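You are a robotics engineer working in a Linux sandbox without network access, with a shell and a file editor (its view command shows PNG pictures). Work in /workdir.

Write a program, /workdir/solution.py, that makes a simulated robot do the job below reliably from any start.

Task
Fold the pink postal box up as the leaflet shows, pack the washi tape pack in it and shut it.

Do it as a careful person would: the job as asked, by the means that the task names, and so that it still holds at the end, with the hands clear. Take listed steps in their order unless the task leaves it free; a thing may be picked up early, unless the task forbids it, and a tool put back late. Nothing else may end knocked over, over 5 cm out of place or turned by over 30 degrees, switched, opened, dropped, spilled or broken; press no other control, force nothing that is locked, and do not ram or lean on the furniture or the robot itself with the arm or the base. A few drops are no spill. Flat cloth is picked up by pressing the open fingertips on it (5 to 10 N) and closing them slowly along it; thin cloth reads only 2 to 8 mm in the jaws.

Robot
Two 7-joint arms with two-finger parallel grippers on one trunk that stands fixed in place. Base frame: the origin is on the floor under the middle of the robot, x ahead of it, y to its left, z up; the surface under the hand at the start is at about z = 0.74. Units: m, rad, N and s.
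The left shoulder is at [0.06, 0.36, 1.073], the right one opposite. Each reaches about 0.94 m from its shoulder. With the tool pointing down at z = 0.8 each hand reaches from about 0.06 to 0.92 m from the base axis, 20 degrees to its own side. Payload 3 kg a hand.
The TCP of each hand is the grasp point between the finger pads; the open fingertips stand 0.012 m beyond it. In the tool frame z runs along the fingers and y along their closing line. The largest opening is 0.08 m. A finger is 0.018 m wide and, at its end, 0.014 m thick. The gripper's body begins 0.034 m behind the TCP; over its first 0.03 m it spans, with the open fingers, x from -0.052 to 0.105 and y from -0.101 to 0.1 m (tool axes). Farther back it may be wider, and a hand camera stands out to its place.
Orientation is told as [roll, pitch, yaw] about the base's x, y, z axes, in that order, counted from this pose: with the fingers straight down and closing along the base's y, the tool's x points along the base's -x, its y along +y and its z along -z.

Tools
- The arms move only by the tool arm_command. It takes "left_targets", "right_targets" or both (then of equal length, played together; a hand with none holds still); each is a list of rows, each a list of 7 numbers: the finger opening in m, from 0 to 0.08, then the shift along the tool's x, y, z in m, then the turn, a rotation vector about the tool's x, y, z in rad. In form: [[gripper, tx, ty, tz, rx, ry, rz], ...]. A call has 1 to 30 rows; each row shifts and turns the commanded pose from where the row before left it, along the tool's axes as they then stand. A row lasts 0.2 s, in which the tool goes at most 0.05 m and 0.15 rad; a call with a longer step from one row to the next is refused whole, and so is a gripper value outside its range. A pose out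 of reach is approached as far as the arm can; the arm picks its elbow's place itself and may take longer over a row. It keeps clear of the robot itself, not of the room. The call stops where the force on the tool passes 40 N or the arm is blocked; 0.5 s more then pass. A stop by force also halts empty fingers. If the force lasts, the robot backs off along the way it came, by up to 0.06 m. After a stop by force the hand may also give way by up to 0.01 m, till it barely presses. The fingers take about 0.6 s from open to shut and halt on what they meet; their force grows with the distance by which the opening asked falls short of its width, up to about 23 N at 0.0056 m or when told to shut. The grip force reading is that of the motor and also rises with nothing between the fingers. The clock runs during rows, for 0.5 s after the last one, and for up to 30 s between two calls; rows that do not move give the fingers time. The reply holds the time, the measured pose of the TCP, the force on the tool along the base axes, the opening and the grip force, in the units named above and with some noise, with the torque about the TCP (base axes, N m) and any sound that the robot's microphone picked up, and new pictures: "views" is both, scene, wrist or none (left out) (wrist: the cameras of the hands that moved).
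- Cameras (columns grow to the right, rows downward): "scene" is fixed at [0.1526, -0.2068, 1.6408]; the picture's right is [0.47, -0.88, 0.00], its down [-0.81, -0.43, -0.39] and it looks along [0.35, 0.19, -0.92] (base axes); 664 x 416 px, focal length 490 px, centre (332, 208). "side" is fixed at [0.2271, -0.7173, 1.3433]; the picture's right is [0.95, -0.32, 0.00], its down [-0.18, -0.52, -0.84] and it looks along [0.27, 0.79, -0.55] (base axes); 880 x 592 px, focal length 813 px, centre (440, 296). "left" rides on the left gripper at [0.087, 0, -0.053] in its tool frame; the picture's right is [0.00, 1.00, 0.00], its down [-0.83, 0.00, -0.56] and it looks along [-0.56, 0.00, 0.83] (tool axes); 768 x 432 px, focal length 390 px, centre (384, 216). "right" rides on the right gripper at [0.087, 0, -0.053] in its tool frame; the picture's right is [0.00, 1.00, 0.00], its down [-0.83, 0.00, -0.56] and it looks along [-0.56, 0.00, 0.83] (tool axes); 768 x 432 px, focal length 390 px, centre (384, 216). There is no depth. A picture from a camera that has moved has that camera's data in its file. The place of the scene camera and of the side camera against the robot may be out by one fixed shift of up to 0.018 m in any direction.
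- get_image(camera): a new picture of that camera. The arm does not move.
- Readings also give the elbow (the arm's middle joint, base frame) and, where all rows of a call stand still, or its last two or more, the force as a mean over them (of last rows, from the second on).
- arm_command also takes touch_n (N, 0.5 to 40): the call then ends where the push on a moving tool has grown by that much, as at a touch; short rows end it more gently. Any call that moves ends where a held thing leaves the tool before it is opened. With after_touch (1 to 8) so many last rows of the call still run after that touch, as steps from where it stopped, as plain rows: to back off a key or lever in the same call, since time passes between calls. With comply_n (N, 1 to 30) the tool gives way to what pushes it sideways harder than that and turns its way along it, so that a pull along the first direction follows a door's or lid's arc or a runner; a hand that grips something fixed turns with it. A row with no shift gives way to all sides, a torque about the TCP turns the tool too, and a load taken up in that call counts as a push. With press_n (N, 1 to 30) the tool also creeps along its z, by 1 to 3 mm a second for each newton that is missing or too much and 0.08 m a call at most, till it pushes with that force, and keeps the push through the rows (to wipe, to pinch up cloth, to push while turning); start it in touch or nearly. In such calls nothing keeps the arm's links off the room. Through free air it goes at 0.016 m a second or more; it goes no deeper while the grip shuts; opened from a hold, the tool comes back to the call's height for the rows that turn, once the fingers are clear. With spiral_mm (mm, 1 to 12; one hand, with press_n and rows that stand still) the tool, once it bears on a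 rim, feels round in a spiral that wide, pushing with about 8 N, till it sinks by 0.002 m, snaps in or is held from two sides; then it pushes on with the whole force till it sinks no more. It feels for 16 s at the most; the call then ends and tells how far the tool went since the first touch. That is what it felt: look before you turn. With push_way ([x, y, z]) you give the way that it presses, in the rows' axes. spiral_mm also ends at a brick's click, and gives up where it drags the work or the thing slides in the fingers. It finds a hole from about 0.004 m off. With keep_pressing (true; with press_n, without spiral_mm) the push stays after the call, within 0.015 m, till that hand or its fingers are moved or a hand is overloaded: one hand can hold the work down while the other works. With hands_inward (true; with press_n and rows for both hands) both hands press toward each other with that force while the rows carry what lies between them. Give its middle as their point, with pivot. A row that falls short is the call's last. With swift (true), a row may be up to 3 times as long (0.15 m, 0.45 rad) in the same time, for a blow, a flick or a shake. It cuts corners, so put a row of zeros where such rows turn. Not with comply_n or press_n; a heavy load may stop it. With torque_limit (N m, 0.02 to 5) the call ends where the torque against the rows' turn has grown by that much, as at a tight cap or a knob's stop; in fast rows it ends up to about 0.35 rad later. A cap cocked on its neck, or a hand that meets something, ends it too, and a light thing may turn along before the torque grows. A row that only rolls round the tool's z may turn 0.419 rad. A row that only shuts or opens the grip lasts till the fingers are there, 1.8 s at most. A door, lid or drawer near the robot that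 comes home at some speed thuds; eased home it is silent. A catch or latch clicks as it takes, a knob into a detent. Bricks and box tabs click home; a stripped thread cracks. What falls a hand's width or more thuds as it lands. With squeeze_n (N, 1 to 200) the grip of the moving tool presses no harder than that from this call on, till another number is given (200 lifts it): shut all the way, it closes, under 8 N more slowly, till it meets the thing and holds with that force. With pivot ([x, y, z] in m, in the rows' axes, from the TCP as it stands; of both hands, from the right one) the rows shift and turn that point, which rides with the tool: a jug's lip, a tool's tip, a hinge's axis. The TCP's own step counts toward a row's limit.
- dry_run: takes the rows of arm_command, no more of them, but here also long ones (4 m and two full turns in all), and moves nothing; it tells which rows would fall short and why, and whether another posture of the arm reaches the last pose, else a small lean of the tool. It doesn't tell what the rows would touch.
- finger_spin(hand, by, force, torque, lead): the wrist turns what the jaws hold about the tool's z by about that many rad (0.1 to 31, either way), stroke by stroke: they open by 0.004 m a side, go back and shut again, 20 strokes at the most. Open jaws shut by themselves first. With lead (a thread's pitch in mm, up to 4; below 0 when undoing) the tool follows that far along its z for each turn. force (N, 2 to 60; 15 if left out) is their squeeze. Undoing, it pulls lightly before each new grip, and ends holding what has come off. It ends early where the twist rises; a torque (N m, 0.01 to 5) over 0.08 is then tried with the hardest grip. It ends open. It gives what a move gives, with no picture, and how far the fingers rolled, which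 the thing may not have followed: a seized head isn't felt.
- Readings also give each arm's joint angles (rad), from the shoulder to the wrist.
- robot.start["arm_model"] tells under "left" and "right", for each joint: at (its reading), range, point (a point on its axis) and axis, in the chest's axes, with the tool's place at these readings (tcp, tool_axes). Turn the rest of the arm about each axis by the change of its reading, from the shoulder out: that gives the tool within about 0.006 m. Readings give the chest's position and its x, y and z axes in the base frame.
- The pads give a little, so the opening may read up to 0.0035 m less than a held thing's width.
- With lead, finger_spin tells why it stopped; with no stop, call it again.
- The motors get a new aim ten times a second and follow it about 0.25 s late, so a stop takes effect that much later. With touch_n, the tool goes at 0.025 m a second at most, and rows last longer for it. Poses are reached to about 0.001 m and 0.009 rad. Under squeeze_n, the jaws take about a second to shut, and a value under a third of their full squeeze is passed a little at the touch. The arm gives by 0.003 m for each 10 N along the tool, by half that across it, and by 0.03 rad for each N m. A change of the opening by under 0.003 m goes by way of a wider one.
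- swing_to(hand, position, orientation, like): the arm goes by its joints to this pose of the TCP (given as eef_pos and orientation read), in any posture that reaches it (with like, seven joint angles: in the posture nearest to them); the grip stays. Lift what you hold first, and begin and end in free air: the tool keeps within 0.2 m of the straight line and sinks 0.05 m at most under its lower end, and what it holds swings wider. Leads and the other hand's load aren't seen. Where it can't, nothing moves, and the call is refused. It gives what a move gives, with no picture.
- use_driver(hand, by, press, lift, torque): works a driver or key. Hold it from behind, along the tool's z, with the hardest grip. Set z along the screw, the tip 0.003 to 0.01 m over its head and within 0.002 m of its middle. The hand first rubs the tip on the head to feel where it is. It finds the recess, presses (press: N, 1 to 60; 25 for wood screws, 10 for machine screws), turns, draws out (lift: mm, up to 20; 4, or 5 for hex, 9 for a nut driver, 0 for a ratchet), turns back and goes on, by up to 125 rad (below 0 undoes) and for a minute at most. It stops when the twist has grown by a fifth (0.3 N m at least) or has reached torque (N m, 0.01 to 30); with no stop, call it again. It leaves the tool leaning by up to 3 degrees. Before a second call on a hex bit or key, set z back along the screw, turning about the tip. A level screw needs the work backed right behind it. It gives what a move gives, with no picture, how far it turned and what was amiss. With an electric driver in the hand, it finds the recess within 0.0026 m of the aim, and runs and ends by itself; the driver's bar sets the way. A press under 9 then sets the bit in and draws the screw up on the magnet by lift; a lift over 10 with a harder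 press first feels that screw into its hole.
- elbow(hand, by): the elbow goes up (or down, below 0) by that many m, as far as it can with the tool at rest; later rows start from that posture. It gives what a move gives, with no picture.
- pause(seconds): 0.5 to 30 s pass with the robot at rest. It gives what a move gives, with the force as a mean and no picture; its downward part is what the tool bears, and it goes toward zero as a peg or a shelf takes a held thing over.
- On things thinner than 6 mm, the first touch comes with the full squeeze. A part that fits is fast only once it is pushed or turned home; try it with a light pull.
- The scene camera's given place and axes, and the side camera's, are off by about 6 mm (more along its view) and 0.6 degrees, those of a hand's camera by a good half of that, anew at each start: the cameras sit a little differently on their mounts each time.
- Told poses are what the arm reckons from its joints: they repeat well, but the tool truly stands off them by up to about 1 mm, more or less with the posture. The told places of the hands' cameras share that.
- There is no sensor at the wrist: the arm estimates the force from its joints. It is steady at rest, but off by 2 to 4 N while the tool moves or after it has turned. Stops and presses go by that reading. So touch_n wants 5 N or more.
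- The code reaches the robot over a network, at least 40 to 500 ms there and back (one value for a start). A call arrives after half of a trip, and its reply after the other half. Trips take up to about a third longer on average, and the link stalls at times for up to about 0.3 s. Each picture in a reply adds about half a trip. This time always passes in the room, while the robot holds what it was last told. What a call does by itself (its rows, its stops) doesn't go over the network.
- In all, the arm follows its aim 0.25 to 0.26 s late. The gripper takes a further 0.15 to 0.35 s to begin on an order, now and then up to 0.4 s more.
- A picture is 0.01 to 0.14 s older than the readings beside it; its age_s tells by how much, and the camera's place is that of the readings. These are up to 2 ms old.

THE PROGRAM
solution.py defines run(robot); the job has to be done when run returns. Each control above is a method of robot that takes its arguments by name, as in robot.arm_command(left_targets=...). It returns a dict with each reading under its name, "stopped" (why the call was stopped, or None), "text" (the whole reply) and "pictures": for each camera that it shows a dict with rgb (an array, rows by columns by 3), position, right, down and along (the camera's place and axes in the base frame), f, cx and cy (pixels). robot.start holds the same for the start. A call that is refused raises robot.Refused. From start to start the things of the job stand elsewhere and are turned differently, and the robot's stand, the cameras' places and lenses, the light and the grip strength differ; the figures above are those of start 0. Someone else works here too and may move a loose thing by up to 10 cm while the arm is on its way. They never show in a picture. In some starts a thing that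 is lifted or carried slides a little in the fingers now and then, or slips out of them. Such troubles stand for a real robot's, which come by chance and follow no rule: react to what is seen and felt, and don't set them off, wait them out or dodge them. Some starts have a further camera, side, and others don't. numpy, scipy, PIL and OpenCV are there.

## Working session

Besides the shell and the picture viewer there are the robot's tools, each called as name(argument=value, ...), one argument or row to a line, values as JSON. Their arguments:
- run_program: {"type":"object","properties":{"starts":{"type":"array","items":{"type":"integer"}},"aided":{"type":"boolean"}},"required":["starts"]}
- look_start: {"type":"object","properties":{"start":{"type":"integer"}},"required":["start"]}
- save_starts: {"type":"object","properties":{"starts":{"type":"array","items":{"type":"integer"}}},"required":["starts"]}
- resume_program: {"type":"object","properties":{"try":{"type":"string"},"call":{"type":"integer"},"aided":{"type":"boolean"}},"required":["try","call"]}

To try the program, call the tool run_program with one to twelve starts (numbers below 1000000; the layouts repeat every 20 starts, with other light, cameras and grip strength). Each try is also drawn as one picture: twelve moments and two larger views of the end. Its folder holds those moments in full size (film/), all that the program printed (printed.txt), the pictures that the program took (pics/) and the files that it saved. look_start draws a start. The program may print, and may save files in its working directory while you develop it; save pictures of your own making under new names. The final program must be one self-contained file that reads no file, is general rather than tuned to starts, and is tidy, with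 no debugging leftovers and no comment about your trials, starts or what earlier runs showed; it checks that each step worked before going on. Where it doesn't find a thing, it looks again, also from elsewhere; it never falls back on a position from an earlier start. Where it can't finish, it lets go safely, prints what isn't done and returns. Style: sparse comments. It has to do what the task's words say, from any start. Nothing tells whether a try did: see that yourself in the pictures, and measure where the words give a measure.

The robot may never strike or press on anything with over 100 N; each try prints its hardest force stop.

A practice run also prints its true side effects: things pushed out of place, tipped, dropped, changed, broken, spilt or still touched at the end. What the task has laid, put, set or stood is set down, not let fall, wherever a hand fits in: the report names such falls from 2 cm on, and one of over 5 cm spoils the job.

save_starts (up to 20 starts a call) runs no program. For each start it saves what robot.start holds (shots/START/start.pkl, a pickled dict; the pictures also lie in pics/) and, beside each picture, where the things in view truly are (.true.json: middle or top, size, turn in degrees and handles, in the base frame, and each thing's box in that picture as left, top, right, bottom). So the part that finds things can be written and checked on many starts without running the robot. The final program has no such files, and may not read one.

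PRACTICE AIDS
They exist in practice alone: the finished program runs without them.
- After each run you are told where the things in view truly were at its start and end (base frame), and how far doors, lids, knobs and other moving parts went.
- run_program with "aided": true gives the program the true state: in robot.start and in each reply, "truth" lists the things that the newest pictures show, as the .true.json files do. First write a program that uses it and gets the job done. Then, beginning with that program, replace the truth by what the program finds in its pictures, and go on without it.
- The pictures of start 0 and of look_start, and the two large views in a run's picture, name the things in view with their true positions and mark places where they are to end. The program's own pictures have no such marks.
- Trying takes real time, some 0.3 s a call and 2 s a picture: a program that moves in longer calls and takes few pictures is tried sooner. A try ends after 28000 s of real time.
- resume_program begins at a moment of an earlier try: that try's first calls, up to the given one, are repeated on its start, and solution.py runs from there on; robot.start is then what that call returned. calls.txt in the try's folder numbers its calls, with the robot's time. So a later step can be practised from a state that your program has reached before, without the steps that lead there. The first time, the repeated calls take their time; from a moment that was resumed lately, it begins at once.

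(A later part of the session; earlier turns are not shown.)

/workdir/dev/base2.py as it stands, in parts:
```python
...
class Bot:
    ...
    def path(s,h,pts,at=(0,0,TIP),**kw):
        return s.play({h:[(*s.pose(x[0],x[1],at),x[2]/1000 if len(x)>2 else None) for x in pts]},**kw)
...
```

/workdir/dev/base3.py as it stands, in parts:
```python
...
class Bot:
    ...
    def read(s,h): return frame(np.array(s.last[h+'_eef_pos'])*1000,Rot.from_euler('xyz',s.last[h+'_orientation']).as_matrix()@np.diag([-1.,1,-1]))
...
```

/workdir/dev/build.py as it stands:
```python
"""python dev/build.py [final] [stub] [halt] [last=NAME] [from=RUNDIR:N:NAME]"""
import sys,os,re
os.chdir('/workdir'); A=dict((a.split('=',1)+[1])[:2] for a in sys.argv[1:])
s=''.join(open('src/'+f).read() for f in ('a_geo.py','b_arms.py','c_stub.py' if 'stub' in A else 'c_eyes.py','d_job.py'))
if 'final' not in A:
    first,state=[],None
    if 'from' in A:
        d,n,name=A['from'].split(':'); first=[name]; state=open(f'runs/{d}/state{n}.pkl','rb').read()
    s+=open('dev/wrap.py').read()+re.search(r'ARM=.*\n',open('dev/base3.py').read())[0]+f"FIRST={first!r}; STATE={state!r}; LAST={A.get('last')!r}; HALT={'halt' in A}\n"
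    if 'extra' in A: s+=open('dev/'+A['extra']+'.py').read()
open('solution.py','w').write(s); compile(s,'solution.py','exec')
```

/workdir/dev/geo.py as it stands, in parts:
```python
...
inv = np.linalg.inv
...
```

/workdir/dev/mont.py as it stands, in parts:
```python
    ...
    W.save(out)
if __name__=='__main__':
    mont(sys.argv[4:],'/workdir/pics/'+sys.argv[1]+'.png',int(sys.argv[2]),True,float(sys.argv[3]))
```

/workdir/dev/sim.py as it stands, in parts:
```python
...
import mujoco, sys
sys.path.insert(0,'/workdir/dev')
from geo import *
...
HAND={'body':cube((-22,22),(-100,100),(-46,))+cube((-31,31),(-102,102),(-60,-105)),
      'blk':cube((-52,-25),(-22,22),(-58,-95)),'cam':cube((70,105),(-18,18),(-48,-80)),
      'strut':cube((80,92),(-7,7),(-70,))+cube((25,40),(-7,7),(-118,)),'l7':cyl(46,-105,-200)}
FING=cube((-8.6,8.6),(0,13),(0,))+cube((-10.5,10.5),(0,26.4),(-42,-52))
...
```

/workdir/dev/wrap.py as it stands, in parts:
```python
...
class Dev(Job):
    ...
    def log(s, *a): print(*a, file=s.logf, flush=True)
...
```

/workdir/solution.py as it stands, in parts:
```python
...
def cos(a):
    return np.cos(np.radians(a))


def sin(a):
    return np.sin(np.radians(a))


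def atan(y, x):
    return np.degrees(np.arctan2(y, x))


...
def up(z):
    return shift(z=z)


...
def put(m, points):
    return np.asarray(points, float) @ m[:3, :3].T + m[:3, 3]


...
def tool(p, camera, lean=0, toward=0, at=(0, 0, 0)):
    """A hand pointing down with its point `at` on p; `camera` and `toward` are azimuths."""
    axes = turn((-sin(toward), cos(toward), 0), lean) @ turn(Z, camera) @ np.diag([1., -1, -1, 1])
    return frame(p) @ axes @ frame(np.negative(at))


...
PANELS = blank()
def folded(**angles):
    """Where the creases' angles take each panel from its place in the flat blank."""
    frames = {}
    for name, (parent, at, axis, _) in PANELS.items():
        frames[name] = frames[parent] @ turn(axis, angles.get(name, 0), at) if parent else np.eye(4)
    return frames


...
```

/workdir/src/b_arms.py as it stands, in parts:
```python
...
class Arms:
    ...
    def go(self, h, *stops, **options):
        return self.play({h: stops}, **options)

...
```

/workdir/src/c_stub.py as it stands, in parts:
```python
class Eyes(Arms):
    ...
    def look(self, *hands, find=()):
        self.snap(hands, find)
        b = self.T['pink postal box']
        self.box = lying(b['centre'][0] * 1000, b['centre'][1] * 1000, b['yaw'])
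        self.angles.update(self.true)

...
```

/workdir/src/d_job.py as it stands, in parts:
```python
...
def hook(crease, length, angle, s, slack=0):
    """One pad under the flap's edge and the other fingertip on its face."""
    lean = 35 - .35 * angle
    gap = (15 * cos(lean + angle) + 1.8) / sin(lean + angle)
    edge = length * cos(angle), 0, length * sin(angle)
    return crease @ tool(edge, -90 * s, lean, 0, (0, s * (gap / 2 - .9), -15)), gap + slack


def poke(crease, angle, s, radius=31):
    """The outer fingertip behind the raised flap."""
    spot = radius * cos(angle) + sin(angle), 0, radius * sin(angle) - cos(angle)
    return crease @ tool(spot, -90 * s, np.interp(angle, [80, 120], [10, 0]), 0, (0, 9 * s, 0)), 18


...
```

```bash
cd /workdir && sed -i 's/(0, s \* (gap \/ 2 - .9), -15)/(0, s * (.9 - gap \/ 2), -15)/; s/(0, 9 \* s, 0)), 18/(0, -9 * s, 0)), 18/' src/d_job.py && python dev/build.py stub halt && cat > dev/clear.py <<'E'
import sys; sys.path[:0]=['/workdir','/workdir/dev']
from sim import HAND,FING,ConvexHull
from solution import *
def area(name,step=4):
    o=np.array(PANELS[name][3],np.float32); g=np.mgrid[o[:,0].min():o[:,0].max():step,o[:,1].min():o[:,1].max():step].reshape(2,-1).T
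    g=[p for p in g if cv2.pointPolygonTest(o,tuple(map(float,p)),False)>=0]
    for a,b in zip(o,np.roll(o,1,0)): g+=list(np.linspace(a,b,int(norm(a-b)/2)+2))
    return np.c_[np.array(g),np.ones(len(g))]
AREA={n:area(n) for n in PANELS}
HULL={n:ConvexHull(p).equations for n,p in HAND.items()}; FH=ConvexHull(FING).equations
def clearance(pose,gap,angles,names):
    F=folded(**angles); P=put(inv(pose),np.vstack([put(F[n],AREA[n]) for n in names]))
    o={n:(P@e[:,:3].T+e[:,3]).max(1).min() for n,e in HULL.items()}
    Q=np.c_[P[:,0],abs(P[:,1])-gap/2,P[:,2]]; o['fing']=(Q@FH[:,:3].T+FH[:,3]).max(1).min()
    return o
if __name__=='__main__':
  s=e=1
  for tw in (0,20,35,50):
   for ln in (27,32):
    def finger(angle, off=0):
        normal = np.array([s * sin(angle), e * cos(angle), 0])
        lean = s * (ln - angle / 30), 5 + 3 * normal[1] if e > 0 else 6 * normal[1]
        spot = s * (88.4 + 33 * cos(angle)), e * (54 - 33 * sin(angle)), 14 + angle / 50
        return tool(spot + normal * (np.abs(normal) @ (12, 8.6, 0) + 1 + off), -90-tw*np.interp(angle,[60,150],[1,0]), norm(lean), atan(*lean[::-1]))
    print(tw,ln)
    for back,slope in ((84,14),(80,20),(78,28)):
        A=dict(back=back,lid=slope-back,front=90); out=[]
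        for p in [finger(0,25)@up(-40),finger(0,25)]+[finger(a) for a in (0,30,60,90,120,152)]:
            c=clearance(p,0,A,['right wing','lid','back','front']); k=min(c,key=c.get); out.append(f'{k}{c[k]:.0f}')
        print('   ',back,slope,*out)
E
python dev/clear.py
```

```text
0 27
    84 14 fing7 fing-4 blk4 blk8 blk10 blk11 blk10 blk5
    80 20 fing7 body-5 blk4 blk5 blk9 blk11 blk10 blk4
    78 28 fing8 body-11 body1 blk6 blk6 blk9 blk9 blk3
0 32
    84 14 fing11 fing-2 fing7 blk9 blk12 blk12 blk10 blk3
    80 20 fing12 body-3 body6 blk8 blk10 blk11 blk10 blk3
    78 28 fing13 body-8 body3 blk10 blk7 blk10 blk9 blk2
20 27
    84 14 fing8 body-4 body1 body6 body12 blk10 blk10 blk5
    80 20 fing9 body-9 body-1 body5 body12 blk9 blk10 blk4
    78 28 fing9 body-16 body-6 body2 body11 blk7 blk9 blk3
20 32
    84 14 fing12 body-3 body2 body8 body14 blk10 blk10 blk3
    80 20 fing13 body-8 body-0 body6 body13 blk9 blk10 blk3
    78 28 fing14 body-15 body-5 body3 body12 blk8 blk9 blk2
35 27
    84 14 fing7 body-8 body-3 body2 body7 blk9 blk10 blk5
    80 20 fing8 body-14 body-6 body-1 body6 blk10 blk10 blk4
    78 28 fing8 body-22 body-13 body-6 body2 blk12 blk9 blk3
35 32
    84 14 fing10 body-7 body-2 body2 body8 blk12 blk10 blk3
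    80 20 fing11 body-13 body-6 body-0 body6 blk14 blk9 blk3
    78 28 fing11 body-22 body-12 body-5 body4 blk15 blk8 blk2
50 27
    84 14 fing5 body-10 body-9 body-5 body0 body11 blk10 blk5
    80 20 fing6 body-17 body-16 body-11 body-4 body11 blk9 blk4
    78 28 fing6 body-26 body-23 body-18 body-10 body11 blk8 blk3
50 32
    84 14 fing8 body-8 body-8 body-4 body1 body11 blk9 blk3
    80 20 fing9 body-15 body-15 body-10 body-3 body12 blk9 blk3
    78 28 fing9 body-23 body-23 body-18 body-10 body12 blk8 blk2
```

```bash
cd /workdir && python - <<'E'
s=open('dev/clear.py').read()
s=s.replace("for tw in (0,20,35,50):","for tw in (0,-15,-30):").replace("for ln in (27,32):","for ln in (27,):")
s=s.replace("spot = s * (88.4 + 33 * cos(angle)), e * (54 - 33 * sin(angle)), 14 + angle / 50","r=np.interp(angle,[0,90],[41,33])+off/2; spot = s * (88.4 + r * cos(angle)), e * (54 - r * sin(angle)), 14 + angle / 50").replace("finger(0,25)","finger(0,22)")
open('dev/clear.py','w').write(s)
E
python dev/clear.py
```

```text
0 27
    84 14 fing25 body7 body8 blk9 blk12 blk11 blk10 blk5
    80 20 fing26 body3 body7 blk8 blk10 blk11 blk10 blk4
    78 28 fing27 body-3 body4 blk10 blk7 blk9 blk9 blk3
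-15 27
    84 14 fing20 body9 blk8 blk11 blk13 blk11 blk10 blk5
    80 20 fing20 body7 blk5 blk9 blk12 blk11 blk10 blk4
    78 28 fing21 body3 blk2 blk5 blk10 blk9 blk9 blk3
-30 27
    84 14 fing19 blk11 blk9 blk11 blk12 blk10 blk9 blk5
    80 20 fing20 blk7 blk6 blk9 blk12 blk10 blk9 blk4
    78 28 fing20 blk3 blk2 blk6 blk10 blk9 blk8 blk3
```

```bash
cd /workdir && python - <<'E'
p='src/d_job.py'; s=open(p).read()
s=s.replace('''            spot = s * (88.4 + 33 * cos(angle)), e * (54 - 33 * sin(angle)), 14 + angle / 50
            return tool(spot + normal * (np.abs(normal) @ (12, 8.6, 0) + 1 + off), -90, norm(lean), atan(*lean[::-1]))
''','''            radius = np.interp(angle, [0, 90], [41, 33]) + off / 2
            spot = s * (88.4 + radius * cos(angle)), e * (54 - radius * sin(angle)), 14 + angle / 50
            camera = -90 + s * (e > 0) * np.interp(angle, [60, 150], [18, 0])
            return tool(spot + normal * (np.abs(normal) @ (12, 8.6, 0) + 1 + off), camera, norm(lean), atan(*lean[::-1]))
''')
open(p,'w').write(s)
E
python dev/build.py stub halt; cat > dev/brief.sh <<'E'
cd /workdir; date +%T; for d in $(ls -d runs/*/ | tail -${1:-1}); do echo == $d; grep -B${2:-2} "TROUBLE\|UNFIN\|DONE" $d/log.txt | cut -c1-260; grep STEP $d/log.txt | tail -1; grep -A12 Traceback $d/printed.txt | tail -5; done
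E
```

```text
(no output)
```

run_program(
  starts=[0,5,14,11],
  aided=true,
)

```text
start 0: the program ran to its end; ended at 274 s after 149 calls; force stops 1, the hardest at 40 N; side effects: post box front is still touched; washi pack is still touched; picture: runs/062_start0/film.png
truly, at the start (base frame, m): pink postal box middle [0.399, -0.103, 0.741], turned -75.0 degrees; washi tape pack middle [0.577, 0.136, 0.75], turned 153.0 degrees; pink postal box inside top [0.403, -0.102, 0.742], turned -75.0 degrees; pink postal box left lid wing middle [0.525, 0.034, 0.741], turned to 0.0 degrees (shut 90.0, open 0.0); pink postal box left back ear middle [0.445, 0.024, 0.741], turned to 0.0 degrees (shut 90.0, open 0.0); letter peg middle [0.53, -0.45, 0.767], turned -90.0 degrees; pink postal box left inner wall middle [0.357, 0.059, 0.741], turned to 0.0 degrees (shut 90.0, open 0.0); letter peg middle [0.475, -0.45, 0.767], turned -90.0 degrees; pink postal box left wall top middle [0.364, 0.034, 0.741], turned to 0.0 degrees (shut 90.0, open 0.0); pink postal box left outer wall middle [0.37, 0.009, 0.741], turned to 0.0 degrees (shut 90.0, open 0.0); letter rack middle [0.475, -0.45, 0.75], turned -90.0 degrees; letter peg middle [0.42, -0.45, 0.767], turned -90.0 degrees; pink postal box lid middle [0.548, -0.064, 0.741], turned to -0.0 degrees (shut 90.0, open 0.0); pink postal box tuck flap middle [0.619, -0.046, 0.741], turned to -0.0 degrees (shut 90.0, open 0.0); pink postal box back wall middle [0.474, -0.083, 0.741], turned to -0.0 degrees (shut 90.0, open 0.0); pink postal box right inner wall middle [0.441, -0.264, 0.741], turned to 0.0 degrees (shut 90.0, open 0.0)
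truly, at the end (base frame, m): pink postal box middle [0.43, -0.045, 0.741], turned -95.0 degrees; washi tape pack middle [0.616, 0.177, 0.75], turned -180.0 degrees; pink postal box inside top [0.433, -0.045, 0.742], turned -95.0 degrees; pink postal box right front ear middle [0.391, -0.132, 0.764], turned to 86.5 degrees (shut 90.0, open 0.0); pink postal box left back ear middle [0.504, 0.059, 0.762], turned to -17.2 degrees (shut 90.0, open 0.0); pink postal box front wall middle [0.376, -0.04, 0.765], turned to 89.9 degrees (shut 90.0, open 0.0); pink postal box left lid wing middle [0.554, 0.043, 0.804], turned to 0.1 degrees (shut 90.0, open 0.0); pink postal box right outer wall middle [0.419, -0.16, 0.741], turned to 0.2 degrees (shut 90.0, open 0.0); pink postal box right back ear middle [0.456, -0.139, 0.768], turned to 84.6 degrees (shut 90.0, open 0.0); pink postal box left wall top middle [0.443, 0.096, 0.742], turned to 0.5 degrees (shut 90.0, open 0.0); pink postal box left inner wall middle [0.445, 0.121, 0.742], turned to 0.4 degrees (shut 90.0, open 0.0); pink postal box left outer wall middle [0.44, 0.069, 0.742], turned to 0.5 degrees (shut 90.0, open 0.0); pink postal box right wall top middle [0.416, -0.186, 0.741], turned to -0.0 degrees (shut 90.0, open 0.0); pink postal box right inner wall middle [0.414, -0.211, 0.741], turned to -0.0 degrees (shut 90.0, open 0.0); pink postal box back wall middle [0.488, -0.051, 0.765], turned to 78.4 degrees (shut 90.0, open 0.0); pink postal box left front ear middle [0.387, 0.071, 0.764], turned to -0.5 degrees (shut 90.0, open 0.0)
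truly, parts that move: pink postal box left lid wing turns from 90 (shut) to 0 (open) degrees: 0 at the start, 0 to 0.1 on the way, 0.1 at the end; pink postal box left back ear turns from 90 (shut) to 0 (open) degrees: 0 at the start, -34.6 to 0.2 on the way, -17.2 at the end; pink postal box left inner wall turns from 90 (shut) to 0 (open) degrees: 0 at the start, 0 to 0.4 on the way, 0.4 at the end; pink postal box left wall top turns from 90 (shut) to 0 (open) degrees: 0 at the start, 0 to 0.6 on the way, 0.5 at the end; pink postal box left outer wall turns from 90 (shut) to 0 (open) degrees: 0 at the start, -0.9 to 0.6 on the way, 0.5 at the end; pink postal box lid turns from 90 (shut) to 0 (open) degrees: -0 at the start, -112 to 5.6 on the way, -61.6 at the end; pink postal box tuck flap turns from 90 (shut) to 0 (open) degrees: -0 at the start, -0 to -0 on the way, -0 at the end; pink postal box back wall turns from 90 (shut) to 0 (open) degrees: -0 at the start, -0.1 to 154 on the way, 78.4 at the end

start 5: the program ran to its end; ended at 282 s after 150 calls; force stops 1, the hardest at 40 N; side effects: post box front is still touched; washi pack is still touched; picture: runs/062_start5/film.png
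truly, at the start (base frame, m): pink postal box middle [0.348, -0.098, 0.741], turned -78.0 degrees; washi tape pack middle [0.541, 0.052, 0.751], turned -25.0 degrees; pink postal box inside top [0.352, -0.097, 0.742], turned -78.0 degrees; leaflet middle [0.734, -0.155, 0.873], turned -88.0 degrees; pink postal box right lid wing middle [0.522, -0.162, 0.741], turned to 0.0 degrees (shut 90.0, open 0.0); pink postal box right back ear middle [0.446, -0.19, 0.741], turned to -0.0 degrees (shut 90.0, open 0.0); pink postal box right inner wall middle [0.384, -0.261, 0.741], turned to -0.0 degrees (shut 90.0, open 0.0); pink postal box right wall top middle [0.378, -0.236, 0.741], turned to -0.0 degrees (shut 90.0, open 0.0); pink postal box right outer wall middle [0.373, -0.21, 0.741], turned to -0.0 degrees (shut 90.0, open 0.0); letter peg middle [0.48, -0.55, 0.767], turned -90.0 degrees; pink postal box tuck flap middle [0.57, -0.049, 0.741], turned to -0.0 degrees (shut 90.0, open 0.0); pink postal box lid middle [0.498, -0.065, 0.741], turned to -0.0 degrees (shut 90.0, open 0.0); pink postal box left lid wing middle [0.479, 0.033, 0.741], turned to -0.0 degrees (shut 90.0, open 0.0); letter peg middle [0.425, -0.55, 0.767], turned -90.0 degrees; pink postal box back wall middle [0.424, -0.081, 0.741], turned to 0.0 degrees (shut 90.0, open 0.0); letter rack middle [0.425, -0.55, 0.75], turned -90.0 degrees
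truly, at the end (base frame, m): pink postal box middle [0.415, -0.145, 0.741], turned -90.0 degrees; washi tape pack middle [0.541, 0.039, 0.75], turned 14.0 degrees; pink postal box inside top [0.419, -0.145, 0.742], turned -90.0 degrees; pink postal box right front ear middle [0.384, -0.234, 0.764], turned to 86.5 degrees (shut 90.0, open 0.0); pink postal box left back ear middle [0.479, -0.034, 0.762], turned to -16.1 degrees (shut 90.0, open 0.0); pink postal box front wall middle [0.361, -0.145, 0.765], turned to 89.7 degrees (shut 90.0, open 0.0); pink postal box left lid wing middle [0.531, -0.044, 0.802], turned to 0.1 degrees (shut 90.0, open 0.0); pink postal box right outer wall middle [0.415, -0.26, 0.741], turned to 0.1 degrees (shut 90.0, open 0.0); pink postal box right back ear middle [0.451, -0.235, 0.768], turned to 85.4 degrees (shut 90.0, open 0.0); pink postal box left inner wall middle [0.415, 0.023, 0.742], turned to -0.0 degrees (shut 90.0, open 0.0); pink postal box left wall top middle [0.415, -0.003, 0.741], turned to 1.0 degrees (shut 90.0, open 0.0); pink postal box right wall top middle [0.415, -0.286, 0.741], turned to 0.3 degrees (shut 90.0, open 0.0); pink postal box left outer wall middle [0.415, -0.03, 0.741], turned to 0.1 degrees (shut 90.0, open 0.0); pink postal box right inner wall middle [0.415, -0.312, 0.742], turned to 0.1 degrees (shut 90.0, open 0.0); pink postal box back wall middle [0.474, -0.145, 0.765], turned to 77.8 degrees (shut 90.0, open 0.0); pink postal box left front ear middle [0.361, -0.033, 0.764], turned to -0.9 degrees (shut 90.0, open 0.0)
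truly, parts that move: pink postal box right lid wing turns from 90 (shut) to 0 (open) degrees: 0 at the start, -1.6 to 1.7 on the way, -0.2 at the end; pink postal box right back ear turns from 90 (shut) to 0 (open) degrees: -0 at the start, -35.8 to 149.9 on the way, 85.4 at the end; pink postal box right inner wall turns from 90 (shut) to 0 (open) degrees: -0 at the start, -0 to 0.2 on the way, 0.1 at the end; pink postal box right wall top turns from 90 (shut) to 0 (open) degrees: -0 at the start, -0 to 0.3 on the way, 0.3 at the end; pink postal box right outer wall turns from 90 (shut) to 0 (open) degrees: -0 at the start, -0 to 0.6 on the way, 0.1 at the end; pink postal box tuck flap turns from 90 (shut) to 0 (open) degrees: -0 at the start, -0 to -0 on the way, 0 at the end; pink postal box lid turns from 90 (shut) to 0 (open) degrees: -0 at the start, -111.8 to 5.3 on the way, -62.2 at the end; pink postal box left lid wing turns from 90 (shut) to 0 (open) degrees: -0 at the start, -0 to 0.1 on the way, 0.1 at the end

start 14: the program ran to its end; ended at 842 s after 400 calls; force stops 0; side effects: none; picture: runs/062_start14/film.png
truly, at the start (base frame, m): pink postal box middle [0.446, 0.014, 0.741], turned -112.0 degrees; washi tape pack middle [0.532, 0.226, 0.75], turned -5.0 degrees; pink postal box inside top [0.45, 0.012, 0.742], turned -112.0 degrees; pink postal box left inner wall middle [0.509, 0.169, 0.741], turned to 0.0 degrees (shut 90.0, open 0.0); pink postal box right lid wing middle [0.553, -0.138, 0.741], turned to 0.0 degrees (shut 90.0, open 0.0); pink postal box left wall top middle [0.499, 0.145, 0.741], turned to 0.0 degrees (shut 90.0, open 0.0); pink postal box right back ear middle [0.474, -0.118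, 0.741], turned to 0.0 degrees (shut 90.0, open 0.0); pink postal box left front ear middle [0.418, 0.146, 0.741], turned to -0.0 degrees (shut 90.0, open 0.0); pink postal box left outer wall middle [0.489, 0.12, 0.741], turned to 0.0 degrees (shut 90.0, open 0.0); pink postal box right wall top middle [0.393, -0.117, 0.741], turned to 0.0 degrees (shut 90.0, open 0.0); pink postal box right inner wall middle [0.383, -0.141, 0.741], turned to 0.0 degrees (shut 90.0, open 0.0); pink postal box right outer wall middle [0.403, -0.093, 0.741], turned to 0.0 degrees (shut 90.0, open 0.0); pink postal box lid middle [0.588, -0.044, 0.741], turned to -0.0 degrees (shut 90.0, open 0.0); pink postal box back wall middle [0.518, -0.015, 0.741], turned to -0.0 degrees (shut 90.0, open 0.0); pink postal box tuck flap middle [0.656, -0.072, 0.741], turned to -0.0 degrees (shut 90.0, open 0.0); pink postal box left back ear middle [0.558, 0.088, 0.741], turned to 0.0 degrees (shut 90.0, open 0.0)
truly, at the end (base frame, m): pink postal box middle [0.436, -0.034, 0.741], turned -87.0 degrees; washi tape pack middle [0.436, -0.033, 0.752], turned -87.0 degrees; pink postal box inside top [0.44, -0.033, 0.742], turned -87.0 degrees; pink postal box right lid wing middle [0.544, -0.109, 0.824], turned to 95.5 degrees (shut 90.0, open 0.0); pink postal box left lid wing middle [0.536, 0.053, 0.824], turned to 94.3 degrees (shut 90.0, open 0.0); pink postal box right wall top middle [0.441, -0.122, 0.789], turned to 90.5 degrees (shut 90.0, open 0.0); pink postal box left wall top middle [0.432, 0.055, 0.789], turned to 86.6 degrees (shut 90.0, open 0.0); pink postal box right back ear middle [0.474, -0.12, 0.766], turned to 89.4 degrees (shut 90.0, open 0.0); pink postal box left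 back ear middle [0.465, 0.057, 0.766], turned to 89.4 degrees (shut 90.0, open 0.0); pink postal box right outer wall middle [0.441, -0.124, 0.765], turned to 89.4 degrees (shut 90.0, open 0.0); pink postal box left outer wall middle [0.432, 0.057, 0.765], turned to 89.4 degrees (shut 90.0, open 0.0); pink postal box right inner wall middle [0.441, -0.119, 0.765], turned to 88.6 degrees (shut 90.0, open 0.0); pink postal box left inner wall middle [0.432, 0.053, 0.766], turned to 93.8 degrees (shut 90.0, open 0.0); pink postal box right front ear middle [0.41, -0.124, 0.764], turned to 89.5 degrees (shut 90.0, open 0.0); pink postal box left front ear middle [0.401, 0.053, 0.764], turned to 89.5 degrees (shut 90.0, open 0.0); pink postal box tuck flap middle [0.593, -0.026, 0.845], turned to 70.3 degrees (shut 90.0, open 0.0)
truly, parts that move: pink postal box left inner wall turns from 90 (shut) to 0 (open) degrees: 0 at the start, 0 to 122.1 on the way, 93.8 at the end; pink postal box right lid wing turns from 90 (shut) to 0 (open) degrees: 0 at the start, -1.3 to 163.4 on the way, 95.5 at the end; pink postal box left wall top turns from 90 (shut) to 0 (open) degrees: 0 at the start, 0 to 89.4 on the way, 86.6 at the end; pink postal box right back ear turns from 90 (shut) to 0 (open) degrees: 0 at the start, -32.8 to 149.7 on the way, 89.4 at the end; pink postal box left front ear turns from 90 (shut) to 0 (open) degrees: -0 at the start, -13.7 to 152.3 on the way, 89.5 at the end; pink postal box left outer wall turns from 90 (shut) to 0 (open) degrees: 0 at the start, -0.7 to 90.6 on the way, 89.4 at the end; pink postal box right wall top turns from 90 (shut) to 0 (open) degrees: 0 at the start, 0 to 92.2 on the way, 90.5 at the end; pink postal box right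 inner wall turns from 90 (shut) to 0 (open) degrees: 0 at the start, 0 to 108.8 on the way, 88.6 at the end
folding the tuck flap: not done yet
folding the tuck flap: not done yet
folding the tuck flap: not done yet
folding the tuck flap: not done yet
folding the tuck flap: not done yet

start 11: the program ran to its end; ended at 369 s after 184 calls; force stops 1, the hardest at 40 N; side effects: post box front is still touched; post box left side is still touched; post box left inner is still touched; post box left roll is still touched; picture: runs/062_start11/film.png
truly, at the start (base frame, m): pink postal box middle [0.471, -0.323, 0.741], turned -41.0 degrees; washi tape pack middle [0.499, -0.021, 0.75], turned 53.0 degrees; pink postal box inside top [0.474, -0.32, 0.742], turned -41.0 degrees; pink postal box left lid wing middle [0.497, -0.139, 0.741], turned to 0.0 degrees (shut 90.0, open 0.0); letter peg middle [0.47, -0.6, 0.767], turned -90.0 degrees; pink postal box right front ear middle [0.506, -0.453, 0.741], turned to -0.0 degrees (shut 90.0, open 0.0); pink postal box left back ear middle [0.436, -0.193, 0.741], turned to 0.0 degrees (shut 90.0, open 0.0); letter peg middle [0.525, -0.6, 0.767], turned -90.0 degrees; pink postal box front wall middle [0.421, -0.381, 0.741], turned to 0.0 degrees (shut 90.0, open 0.0); pink postal box tuck flap middle [0.62, -0.151, 0.741], turned to -0.0 degrees (shut 90.0, open 0.0); pink postal box lid middle [0.572, -0.206, 0.741], turned to -0.0 degrees (shut 90.0, open 0.0); letter rack middle [0.525, -0.6, 0.75], turned -90.0 degrees; pink postal box right outer wall middle [0.558, -0.398, 0.741], turned to -0.0 degrees (shut 90.0, open 0.0); letter peg middle [0.58, -0.6, 0.767], turned -90.0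 degrees; pink postal box right wall top middle [0.578, -0.415, 0.741], turned to 0.0 degrees (shut 90.0, open 0.0); pink postal box right inner wall middle [0.597, -0.432, 0.741], turned to 0.0 degrees (shut 90.0, open 0.0)
truly, at the end (base frame, m): pink postal box middle [0.43, -0.195, 0.741], turned -90.0 degrees; washi tape pack middle [0.666, 0.027, 0.75], turned -180.0 degrees; pink postal box inside top [0.434, -0.195, 0.742], turned -90.0 degrees; pink postal box left outer wall middle [0.429, -0.104, 0.765], turned to 89.6 degrees (shut 90.0, open 0.0); pink postal box left inner wall middle [0.429, -0.108, 0.767], turned to 102.7 degrees (shut 90.0, open 0.0); pink postal box left front ear middle [0.399, -0.106, 0.764], turned to 89.5 degrees (shut 90.0, open 0.0); pink postal box left wall top middle [0.429, -0.106, 0.79], turned to 77.8 degrees (shut 90.0, open 0.0); pink postal box right front ear middle [0.4, -0.284, 0.764], turned to 87.3 degrees (shut 90.0, open 0.0); pink postal box left back ear middle [0.463, -0.106, 0.766], turned to 89.7 degrees (shut 90.0, open 0.0); pink postal box front wall middle [0.376, -0.195, 0.765], turned to 89.8 degrees (shut 90.0, open 0.0); pink postal box right outer wall middle [0.431, -0.31, 0.742], turned to 0.9 degrees (shut 90.0, open 0.0); pink postal box right back ear middle [0.464, -0.285, 0.767], turned to 85.4 degrees (shut 90.0, open 0.0); pink postal box right wall top middle [0.431, -0.336, 0.743], turned to 1.2 degrees (shut 90.0, open 0.0); pink postal box back wall middle [0.486, -0.194, 0.765], turned to 83.1 degrees (shut 90.0, open 0.0); pink postal box right inner wall middle [0.431, -0.362, 0.744], turned to 1.2 degrees (shut 90.0, open 0.0); pink postal box left lid wing middle [0.539, -0.094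, 0.809], turned to 0.1 degrees (shut 90.0, open 0.0)
truly, parts that move: pink postal box left lid wing turns from 90 (shut) to 0 (open) degrees: 0 at the start, 0 to 0.1 on the way, 0.1 at the end; pink postal box right front ear turns from 90 (shut) to 0 (open) degrees: -0 at the start, -17.9 to 152.4 on the way, 87.3 at the end; pink postal box left back ear turns from 90 (shut) to 0 (open) degrees: 0 at the start, -30 to 149 on the way, 89.7 at the end; pink postal box front wall turns from 90 (shut) to 0 (open) degrees: 0 at the start, -0.5 to 145.4 on the way, 89.8 at the end; pink postal box tuck flap turns from 90 (shut) to 0 (open) degrees: -0 at the start, -0 to -0 on the way, -0 at the end; pink postal box lid turns from 90 (shut) to 0 (open) degrees: -0 at the start, -110.5 to 5.1 on the way, -61.2 at the end; pink postal box right outer wall turns from 90 (shut) to 0 (open) degrees: -0 at the start, -0.1 to 4.8 on the way, 0.9 at the end; pink postal box right wall top turns from 90 (shut) to 0 (open) degrees: 0 at the start, 0 to 1.5 on the way, 1.2 at the end
```

```bash
cd /workdir && sh dev/brief.sh 4
```

```text
02:56:58
== runs/062_start0/
  147:272 fold_ear+14 l[-174 98 76] e[-0.5 0.2 0.0] F[-2 1 -3] g0.0 |[0 0 1] 0/0
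  148:274 fold_ear+15 l[-145 90 22] e[-79.3 64.3 4.9] F[-1 2 0] g3.4 |[0 1 1] 0/0 !!stopped in row 4 (left hand): the force on the tool passed its limit at 40 N (the readings are from after the 
TROUBLE stopped in row 4 (left hand): the force on the tool passed its limit at 40 N (the readings are from after the stop); the commanded pose is now the mea
STEP folding the left back ear in 132 {'box': [431.0, -45.0, -72.0], 'edge': 275, 'end': 225, 'holder': 'left', 'locked': set()}
== runs/062_start11/
  182:366 fold_side+30 l[-88 -15 5] e[1.0 -0.4 -2.3] F[-8 -6 28] g8.7 |[0 -1 1] 0/0 lT=74 lI=104
  183:369 fold_side+32 l[-89 -15 5] e[-1.1 0.8 0.1] F[1 1 -1] g6.0 |[0 0 1] 0/0 lT=78 !!stopped in row 8 (left hand): the force on the tool passed its limit at 40 N (the readings are from after the 
TROUBLE stopped in row 8 (left hand): the force on the tool passed its limit at 40 N (the readings are from after the stop); the commanded pose is now the mea
STEP locking the left side wall 168 {'box': [430.0, -195.0, -90.0], 'edge': 325, 'end': 75, 'holder': 'right', 'locked': set()}
== runs/062_start14/
  393:834 view+3 swing_to |[1 -1 1] 0/0
  394:837 view+3 swing_to |[1 -1 1] 0/0
UNFINISHED folding the tuck flap, shutting the lid
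STEP folding the tuck flap 274 {'box': [429.0, -30.0, -97.0], 'edge': 325, 'end': 275, 'holder': None, 'locked': {'left', 'right'}}
== runs/062_start5/
  148:280 fold_ear+14 l[-173 98 76] e[0.6 -0.1 0.4] F[-1 -1 2] g0.0 |[0 0 1] 0/0
  149:282 fold_ear+15 l[-146 92 29] e[-80.0 66.4 12.4] F[-1 -1 2] g9.2 |[0 0 1] 0/0 back=78 !!stopped in row 3 (left hand): the force on the tool passed its limit at 40 N (the readings are from after the 
TROUBLE stopped in row 3 (left hand): the force on the tool passed its limit at 40 N (the readings are from after the stop); the commanded pose is now the mea
STEP folding the left back ear in 133 {'box': [415.0, -144.0, -68.0], 'edge': 225, 'end': 125, 'holder': 'left', 'locked': set()}
```

```bash
cd /workdir && grep -A16 "STEP locking the left" runs/062_start11/log.txt | tail -8;  grep -A24 "STEP locking the left" runs/062_start14/log.txt | tail -15|cut -c1-200; grep -A52 "STEP packing" runs/062_start14/log.txt | grep -v "swing_to |\[0 0 1\] 0/0$"|cut -c1-200
```

```text
  177:354 fold_side+22 l[-66 -15 66] e[0.1 -0.2 0.6] F[0 0 2] g0.0 |[0 0 1] 0/0 lbe=94 lO=90 lT=52 lI=12
  178:356 fold_side+24 l[-88 -16 58] e[-0.1 -0.8 0.4] F[0 1 -1] g54.0 |[-1 0 2] 0/1 lbe=88 lO=84 lT=67
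  179:359 fold_side+25 l[-80 -16 13] e[-0.2 -1.0 0.9] F[1 2 2] g36.0 |[-1 -1 1] 0/0 lO=88 lI=81
  180:362 fold_side+28 l[-89 -16 13] e[0.0 -1.1 0.5] F[1 2 -3] g7.5 |[-1 -1 1] 0/0 lbe=90 lI=112
  181:363 fold_side+30 l[-89 -16 8] e[-0.2 -1.2 0.7] F[2 2 0] g7.2 |[-1 -1 1] 0/0 back=82
  182:366 fold_side+30 l[-88 -15 5] e[1.0 -0.4 -2.3] F[-8 -6 28] g8.7 |[0 -1 1] 0/0 lT=74 lI=104
  183:369 fold_side+32 l[-89 -15 5] e[-1.1 0.8 0.1] F[1 1 -1] g6.0 |[0 0 1] 0/0 lT=78 !!stopped in row 8 (left hand): the force on the tool passed its limit at 40 N (the readings are from after the 
TROUBLE stopped in row 8 (left hand): the force on the tool passed its limit at 40 N (the readings are from after the stop); the commanded pose is now the mea
  175:379 fold_side+28 l[-89 -15 12] e[0.3 -0.3 -0.1] F[1 1 0] g6.4 |[0 0 1] 0/0 lI=122 !!stopped in row 6 (left hand): the held thing left the tool; the commanded pose is now the measured one
  176:381 fold_side+28 l[-88 -15 12] e[0.7 0.0 0.1] F[2 1 1] g7.0 |[0 0 1] 0/0 lI=120 lT=58
  177:382 fold_side+30 l[-88 -15 9] e[0.5 0.4 2.1] F[0 0 6] g6.7 |[0 0 1] 0/0 back=81
  178:385 fold_side+30 l[-88 -14 5] e[0.7 1.1 -2.5] F[-4 -4 26] g7.3 |[0 0 1] 0/0 lI=105 lT=74
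  179:389 fold_side+32 l[-88.2 -13.7 3.6] e[-0.2 0.2 -0.9] F[-4 -5 27] g5.9 |[1 0 1] 0/0 lI=91 lT=89 back=84 !!heard: click, click
  180:391 fold_side+37 l[-88.3 -14.0 3.9] e[-0.2 -0.3 0.3] F[1 -1 2] g19.9 |[0 0 1] 0/0
  181:393 fold_side+38 l[-140 -15 149] e[-0.2 -0.5 -11.0] F[2 2 1] g19.9 |[0 0 1] 0/0
  182:397 view+3 swing_to |[0 0 1] 0/0
STEP locking the right side wall 184 {'box': [429.0, -30.0, -97.0], 'edge': 325, 'end': 275, 'holder': 'right', 'locked': {'left'}}
  185:400 release+3 r[54 -54 29] e[-0.1 -0.1 0.9] F[1 1 0] g29.7 |[0 0 1] 0/0
  186:402 rise+2 r[55 -54 159] e[0.3 -0.3 0.7] F[2 0 -1] g29.7 |[0 0 1] 0/0
  187:408 view+3 swing_to |[0 0 1] 0/0
  188:410 hover+3 swing_to |[0 0 1] 0/0
  192:414 hold+6 l[-54 -53 28] e[0.8 0.3 -0.5] F[1 -1 1] g40.0 |[0 0 1] 0/0
  193:416 hold+7 l[-54 -53 28] e[0.0 0.1 -0.1] F[1 -1 2] g1.7 |[0 0 1] 0/0
STEP packing the washi tape 254 {'box': [429.0, -30.0, -97.0], 'edge': 325, 'end': 275, 'holder': 'right', 'locked': {'left', 'right'}}
  257:546 release+3 r[54 -53 29] e[0.2 0.5 1.0] F[1 -1 0] g29.7 |[0 0 1] 0/0
  258:548 rise+2 r[53 -54 158] e[-0.8 -0.1 0.2] F[2 0 -2] g29.7 |[0 0 1] 0/0
  260:556 lift_pack+5 l[-200 30 215] e[0.0 0.1 0.0] F[1 -3 2] g75.6 |[0 0 1] 0/0
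  264:562 lift_pack+11 l[-283 202 10] e[0.9 0.5 0.3] F[0 0 1] g75.6 |[0 0 1] 0/0
  265:564 lift_pack+12 l[-283 202 11] e[0.0 0.1 0.3] F[1 0 1] g43.1 |[0 0 1] 0/0
  266:568 pack_tape+9 l[-200 -1 24] e[0.0 0.2 -0.2] F[1 -2 1] g43.1 |[0 0 1] 0/0
  269:573 pack_tape+11 l[0 -1 19] e[-0.3 0.2 -0.7] F[2 -2 1] g43.1 |[0 0 1] 0/0
  270:575 set_pack+1 l[0 -1 13] e[-0.1 -0.1 0.5] F[1 -2 3] g43.1 |[0 1 1] 0/0
  271:576 set_pack+2 l[0 -1 12] e[-0.2 0.1 -0.5] F[1 -2 2] g52.1 |[0 -3 1] 0/0
  272:578 set_pack+3 l[0 -1 161] e[-0.4 -0.3 -0.7] F[1 -2 1] g52.1 |[0 -3 1] 0/0
STEP folding the tuck flap 274 {'box': [429.0, -30.0, -97.0], 'edge': 325, 'end': 275, 'holder': None, 'locked': {'left', 'right'}}
  275:583 hover+3 swing_to |[0 -3 1] 0/0
  279:587 hold+6 l[-88 -31 28] e[0.3 -0.6 0.0] F[1 2 1] g40.0 |[0 0 1] 0/0
  280:589 hold+7 l[-88 -31 28] e[0.2 -0.2 0.2] F[1 2 1] g6.2 |[0 0 1] 0/0 lI=93 lT=87
  281:591 carry+4 l[-82 -36 29] e[0.6 0.4 0.9] F[1 1 1] g6.2 |[0 9 1] 10/0
  282:595 view+3 swing_to |[1 1 1] 0/0
  285:599 raise_lid+15 swing_to |[0 -1 1] 0/0
  286:601 raise_lid+16 r[21 190 141] e[0.6 0.5 0.3] F[1 -1 1] g64.7 |[0 -1 1] 0/0
  287:604 raise_lid+17 r[20 185 70] e[0.2 -0.4 0.2] F[1 0 2] g28.8 |[0 -1 1] 0/0
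  288:607 raise_lid+18 r[20 159 111] e[0.1 -0.7 -0.8] F[2 0 2] g5.3 |[0 0 1] 0/0 lid=-63 tuck=66 !!stopped in row 8 (right hand): the held thing left the tool; the commanded pose is now the measured o
  289:608 raise_lid+18 r[19 161 112] e[-1.1 0.6 0.1] F[3 0 1] g5.6 |[0 1 1] 0/0
  290:610 raise_lid+19 r[20 122 101] e[-0.4 -0.2 0.7] F[2 0 1] g18.8 |[0 0 1] 0/0 tuck=125
  291:613 pull+1 r[20 55 148] e[-0.2 0.4 -0.5] F[1 1 -1] g18.5 |[0 1 1] 0/0 tuck=64
  292:614 raise_lid+22 l[-89 -30 29] e[0.4 1.7 0.7] F[2 0 0] g24.4 |[0 0 1] 0/0
  293:618 raise_lid+23 l[-239 -30 179] e[-0.3 1.4 0.6] F[-1 1 0] g24.4 |[0 0 1] 0/0
  294:619 pull+1 r[20 -10 133] e[0.1 0.6 -0.6] F[3 0 0] g18.5 |[0 0 1] 0/0
  295:625 raise_lid+25 pause l[-239 -30 178] e[0.2 0.6 0.3] F[0 0 0] g24.4 r[20 -10 133] e[-0.3 0.5 -0.7] F[2 0 0] g18.5 |[0 0 1] 0/0
  296:628 raise_lid+26 r[149 45 233] e[-0.7 0.7 -0.3] F[0 -2 1] g18.5 |[0 0 1] 0/0
  306:644 hold+6 l[-88 -30 28] e[-0.1 0.1 -0.2] F[1 0 1] g40.3 |[0 0 1] 0/0
  307:646 hold+7 l[-88 -30 28] e[0.1 0.0 0.1] F[1 0 1] g6.2 |[0 1 1] 0/0
  311:652 raise_lid+16 r[20 189 141] e[0.4 -0.3 0.1] F[1 -1 0] g64.4 |[0 0 1] 0/0
  312:656 raise_lid+17 r[20 186 69] e[-0.4 0.0 -0.6] F[1 -2 1] g28.6 |[0 1 1] 1/0 lid=-77 tuck=44
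  313:658 raise_lid+18 r[20 159 112] e[-0.2 -0.9 0.5] F[1 0 1] g5.0 |[0 0 1] 1/0 lid=-65 tuck=71
  314:661 raise_lid+19 r[20 123 102] e[-0.2 0.0 1.0] F[3 1 2] g18.2 |[0 -1 1] 0/0 lid=-63 tuck=124
  315:663 pull+1 r[20 54 148] e[-0.2 -0.2 0.1] F[1 -1 0] g17.9 |[0 0 1] 0/0 lid=-66 tuck=68
  316:665 raise_lid+22 l[-89 -31 28] e[-0.2 0.0 0.0] F[2 1 1] g24.4 |[0 0 1] 0/0
  317:668 raise_lid+23 l[-239 -30 178] e[-0.2 0.5 -0.3] F[2 2 0] g24.4 |[0 0 1] 0/0
  318:670 pull+1 r[20 -11 134] e[-0.2 -0.3 0.7] F[1 0 0] g17.9 |[0 0 1] 0/0
  319:676 raise_lid+25 pause l[-239 -31 178] e[-0.2 0.0 -0.1] F[1 1 0] g24.4 r[20 -11 134] e[-0.2 -0.3 0.6] F[1 -1 0] g17.9 |[0 0 1] 0/0
  320:678 raise_lid+26 r[150 45 234] e[-0.3 0.1 0.7] F[0 -2 1] g17.9 |[0 0 1] 0/0
  330:695 hold+6 l[-88 -30 27] e[0.2 -0.1 -0.8] F[1 0 1] g40.3 |[0 0 1] 0/0
  331:696 hold+7 l[-88 -30 27] e[-0.1 0.1 -0.2] F[0 1 0] g6.2 |[0 0 1] 0/0
  334:701 raise_lid+15 swing_to |[1 0 1] 0/0
```

```bash
cd /workdir && grep -H -A9 "at tuck" runs/04[4-9]*/log.txt runs/050*/log.txt | cut -c6-170 | grep -v " pic " | head -40; grep -h "closing\|press\|squeez\|pinch" runs/03[4-9]*/log.txt runs/04[0-4]*/log.txt | cut -c1-150 | head -30; sed -n 62,92p dev/s3.py
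```

```text
044_start16/log.txt:[101:380] at tuck r[20 186 70] e[0.3 -0 0 ] F[-0 2 -2] g28.7 |box[-0 -2 1] 0/0 lid=-73
044_start16/log.txt-[102:383] STOP hooked r[20 161 112] e[0 0 0] F[1 4 1] g6.1 |box[-0 -2 1] 0/0 lid=-66 tk=62 !!stopped in row 8 (right hand): the held thing left t
044_start16/log.txt-[103:383] hooked r[20 160 112] e[0.1 -0.4 0.2] F[1 5 1] g6.1 |box[-0 -2 1] 0/0 tk=64
044_start16/log.txt-[104:385] poke r[20 123 100] e[0.2 -0.4 -0.3] F[-0 5 1] g18.5 |box[-0 -3 1] -1/0 tk=122
044_start16/log.txt-[105:387] up r[20 54 148] e[-0.4 -0.4 -0.2] F[1 3 -1] g18.2 |box[-0 -2 1] -1/0 lid=-20 tk=110
044_start16/log.txt-[108:390] left l[-240 -29 87] e[-0.8 0.3 -0.3] F[2 -1 -2] g24.5 |box[-0 -2 1] -1/0
044_start16/log.txt-[109:392] upright r[20 -12 134] e[-0 -1.3 0 ] F[-0 1 0] g18.0 |box[2 -2 1] -1/0 lid=18
044_start16/log.txt-[111:399] off r[20 44 212] e[-0.2 -0.6 -0.5] F[0 2 -1] g18.0 |box[1 -1 1] 0/0 lid=-4 tk=63
044_start16/log.txt-swing left 402 [ 0.6 -0.5 -0.8  2.7 -0.5  0.8 -0.5] [-0.  0.  0.  0.  0. -0. -0.] 
044_start16/log.txt-[113:402] lid up |box[1 -1 1] 0/0
[26:170] STOP closing r[88 -15 19] e[0 0 0] F[-1 1 -1] g7.0 |box[1 -1 1] 0/0 B=80 rI=121 !!stopped in row 5 (right hand): the held thing left the tool
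[2:171] STOP closing r[88 -15 12] e[0 0 0] F[-1 0 -0] g7.7 |box[0 0 1] 0/0 rO=90 rI=114 !!stopped in row 6 (right hand): the held thing left the tool;
[3:172] closing r[88 -15 12] e[-0.6 -0.3 -0.1] F[-1 0 -0] g7.5 |box[0 0 1] 0/0
[2:171] STOP closing r[88 -16 12] e[0 0 0] F[-0 1 -0] g8.0 |box[0 0 1] 0/0 rO=90 rI=114 !!stopped in row 6 (right hand): the held thing left the tool;
[3:172] closing r[88 -15 12] e[-0.3 -0.1 0.1] F[-1 -0 0] g7.7 |box[0 0 1] 0/0
[32:244] STOP closing l[-88 -15 11] e[0 0 0] F[0 -0 -3] g9.4 |box[0 0 2] -0/0 lT=86 lI=93 !!stopped in row 6 (left hand): the held thing left the tool
[33:244] closing l[-88 -15 7] e[0 0.2 0.6] F[1 0 -2] g9.4 |box[0 0 1] -0/0
[34:247] press l[-86 -14 4] e[0 0 0] F[-6 -7 28] g9.5 |box[0 0 1] -0/0 lfe=90 lO=90 lT=92 lI=87 !!heard: click, click
[32:243] closing l[-87 -14 8] e[0.8 0.7 1.7] F[2 -1 4] g9.2 |box[-1 -1 1] -0/0 lT=74 lI=102
[33:246] press l[-87 -14 5] e[0 0 0] F[-5 -4 28] g9.2 |box[0 -1 1] -0/0
[32:244] STOP closing l[-88 -15 13] e[0 0 0] F[4 1 -2] g6.5 |box[0 -1 1] -0/0 lT=74 lI=106 !!stopped in row 7 (left hand): the held thing left the too
[33:245] closing l[-88 -15 12] e[0.7 0.1 -0.2] F[3 0 -2] g7.1 |box[1 0 1] -0/0 lT=81 lI=99
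[35:249] press l[-87 -14 4] e[0 0 0] F[-2 -8 28] g7.8 |box[1 0 1] -0/0 lO=90 lT=91 lI=89 !!heard: click, click
[32:244] STOP closing l[-89 -16 13] e[0 0 0] F[3 1 -2] g6.5 |box[-1 -1 1] -0/0 lT=74 lI=106 !!stopped in row 7 (left hand): the held thing left the to
[33:246] closing l[-89 -15 12] e[0.1 0.1 0 ] F[2 0 -2] g7.5 |box[0 -1 1] -0/0 lT=80 lI=100
[35:249] press l[-87 -14 4] e[0 0 0] F[-5 -7 30] g8.7 |box[0 -1 1] -0/0 lO=90 lT=92 lI=88 !!heard: click, click
    s,k=side_of(h); o=other(h); az=90-90*s
    def P(u,z,lean,gap=0,v=V,c=13): return tool((s*u,v,z),-90,lean,az,(0,s*(gap/2+c),0)),gap
    roll=turn(Y,-s*8,(-s*188,0,0))
    b.play({o:[roll@g],h:[P(215,70,33)]},free=h,tag='rolled')
    b.go(h,P(205,24,32),P(179,24,32),v=12)
    def low(a):
        hu,hz=279*cos(a)-188,279*sin(a); return P(hu+np.sqrt(97**2-(54-hz)**2)-7.5,26,32)
    rolls=(7,6,5,4,3,2,1,0)
    b.play({o:[turn(Y,-s*a,(-s*188,0,0))@g for a in rolls],h:[low(a) for a in rolls]},tag='down')
    b.go(h,*[P(90.7+97*cos(a)-7.5,97*sin(a)-28,32) for a in range(38,75,6)],tag='half')
    b.go(h,P(103,71,29),P(97,77,25),P(91,82,21),tag='raised')
    b.go(h,*[P(88-40*sin(a),52+34*cos(a),20-a*.1) for a in range(10,61,10)],tag='bent')
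    b.go(h,P(63,66,13,10,c=0),P(62,65,13,25,c=0),P(62,65,13,40,c=0),*[P(62,64,13,54,c=0)]*3,tag='opened')
    b.go(h,*[P(62,z,l,gap,c=0) for z,l,gap in ((58,13,54),(53,13,54),(51,13,48),(49,13,42),(48,12,36),(47,12,36),(36,9,36),(19,0,36),(12,0,36))],v=6,tag='straddle')
    b.go(h,*[P(92.5-gap,12,0,gap,c=0) for gap in (30,24,18,13,7.3,7.3,7.3)],tag='closing')
    b.go(h,P(85,7,0,7.3,c=0))
    for k in range(3):
        if 'click' in b.go(h,*[b.at(h)]*10,press_n=29,tag='press',keep_pressing=True)['text']: break
        if 'click' in b.go(h,*[b.at(h)]*8,g=0,press_n=29,tag='shut')['text']: break
        b.grip(h,12); b.go(h,P(80,8,0,12,c=0),*[P(85,8,0,7,c=0)]*3)
    else: raise Stop
    b.grip(h,20)
    b.go(h,P(78,90,0,20,c=0),free=True,tag='off')
def step_pack(b,h):
    b.pic('scene'); t=b.T['washi tape pack']
    yaw=(t['yaw']-45+90)%180-90+45
    g=inv(b.box)@tool((t['centre'][0]*1000,t['centre'][1]*1000,750),yaw)
    b.grip(h,75); b.swing(h,up(130)@g)
    b.go(h,g,free=True); b.grip(h,0,tag='pack'); b.go(h,up(140)@g)
    b.pic('scene'); b.locate(); to=tool((0,-1,12.3),180)
    b.go(h,up(130)@to,up(10)@to,free=True); b.go(h,to,v=5,tag='set')
```

```bash
cd /workdir && tail -8 runs/062_start11/calls.txt; ls runs/062_start11; cat > dev/x1.py <<'E'
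def run(robot):
    j=Dev(robot); vars(j).update({k:v for k,v in pickle.loads(STATE).items() if k not in ('aim','doubt','opening','held')}); j.opening={L:7.3,R:0}
    h=L; s=-1
    def finger(u, z, gap, v=-15, lean=0): return tool((s * u, v, z), -90, lean, 90 - 90 * s, (0, s * (gap / 2), 0)), gap
    def show(): j.log('    ',{k[5:]:round(v,1) for k,v in j.true.items() if k.startswith('left') and 'wing' not in k})
    j.look(L,R)
    for z in (6,5,4,3,2,1,0,-1,-2):
        j.go(h,finger(85,z,7.3),step=.5); show()
    j.look(L,R)
E
python dev/build.py stub halt from=062_start11:168:x extra=x1
```

```text
177 353.9 s arm_command
178 355.9 s arm_command
179 359.2 s arm_command
180 362.0 s arm_command
181 363.0 s arm_command
182 365.8 s arm_command
183 368.6 s arm_command
184 368.9 s get_image
calls.txt
film
film.png
log.txt
looks.pkl
pics
printed.txt
solution.py
state0.pkl
state107.pkl
state127.pkl
state137.pkl
state15.pkl
state158.pkl
state168.pkl
state27.pkl
state83.pkl
```

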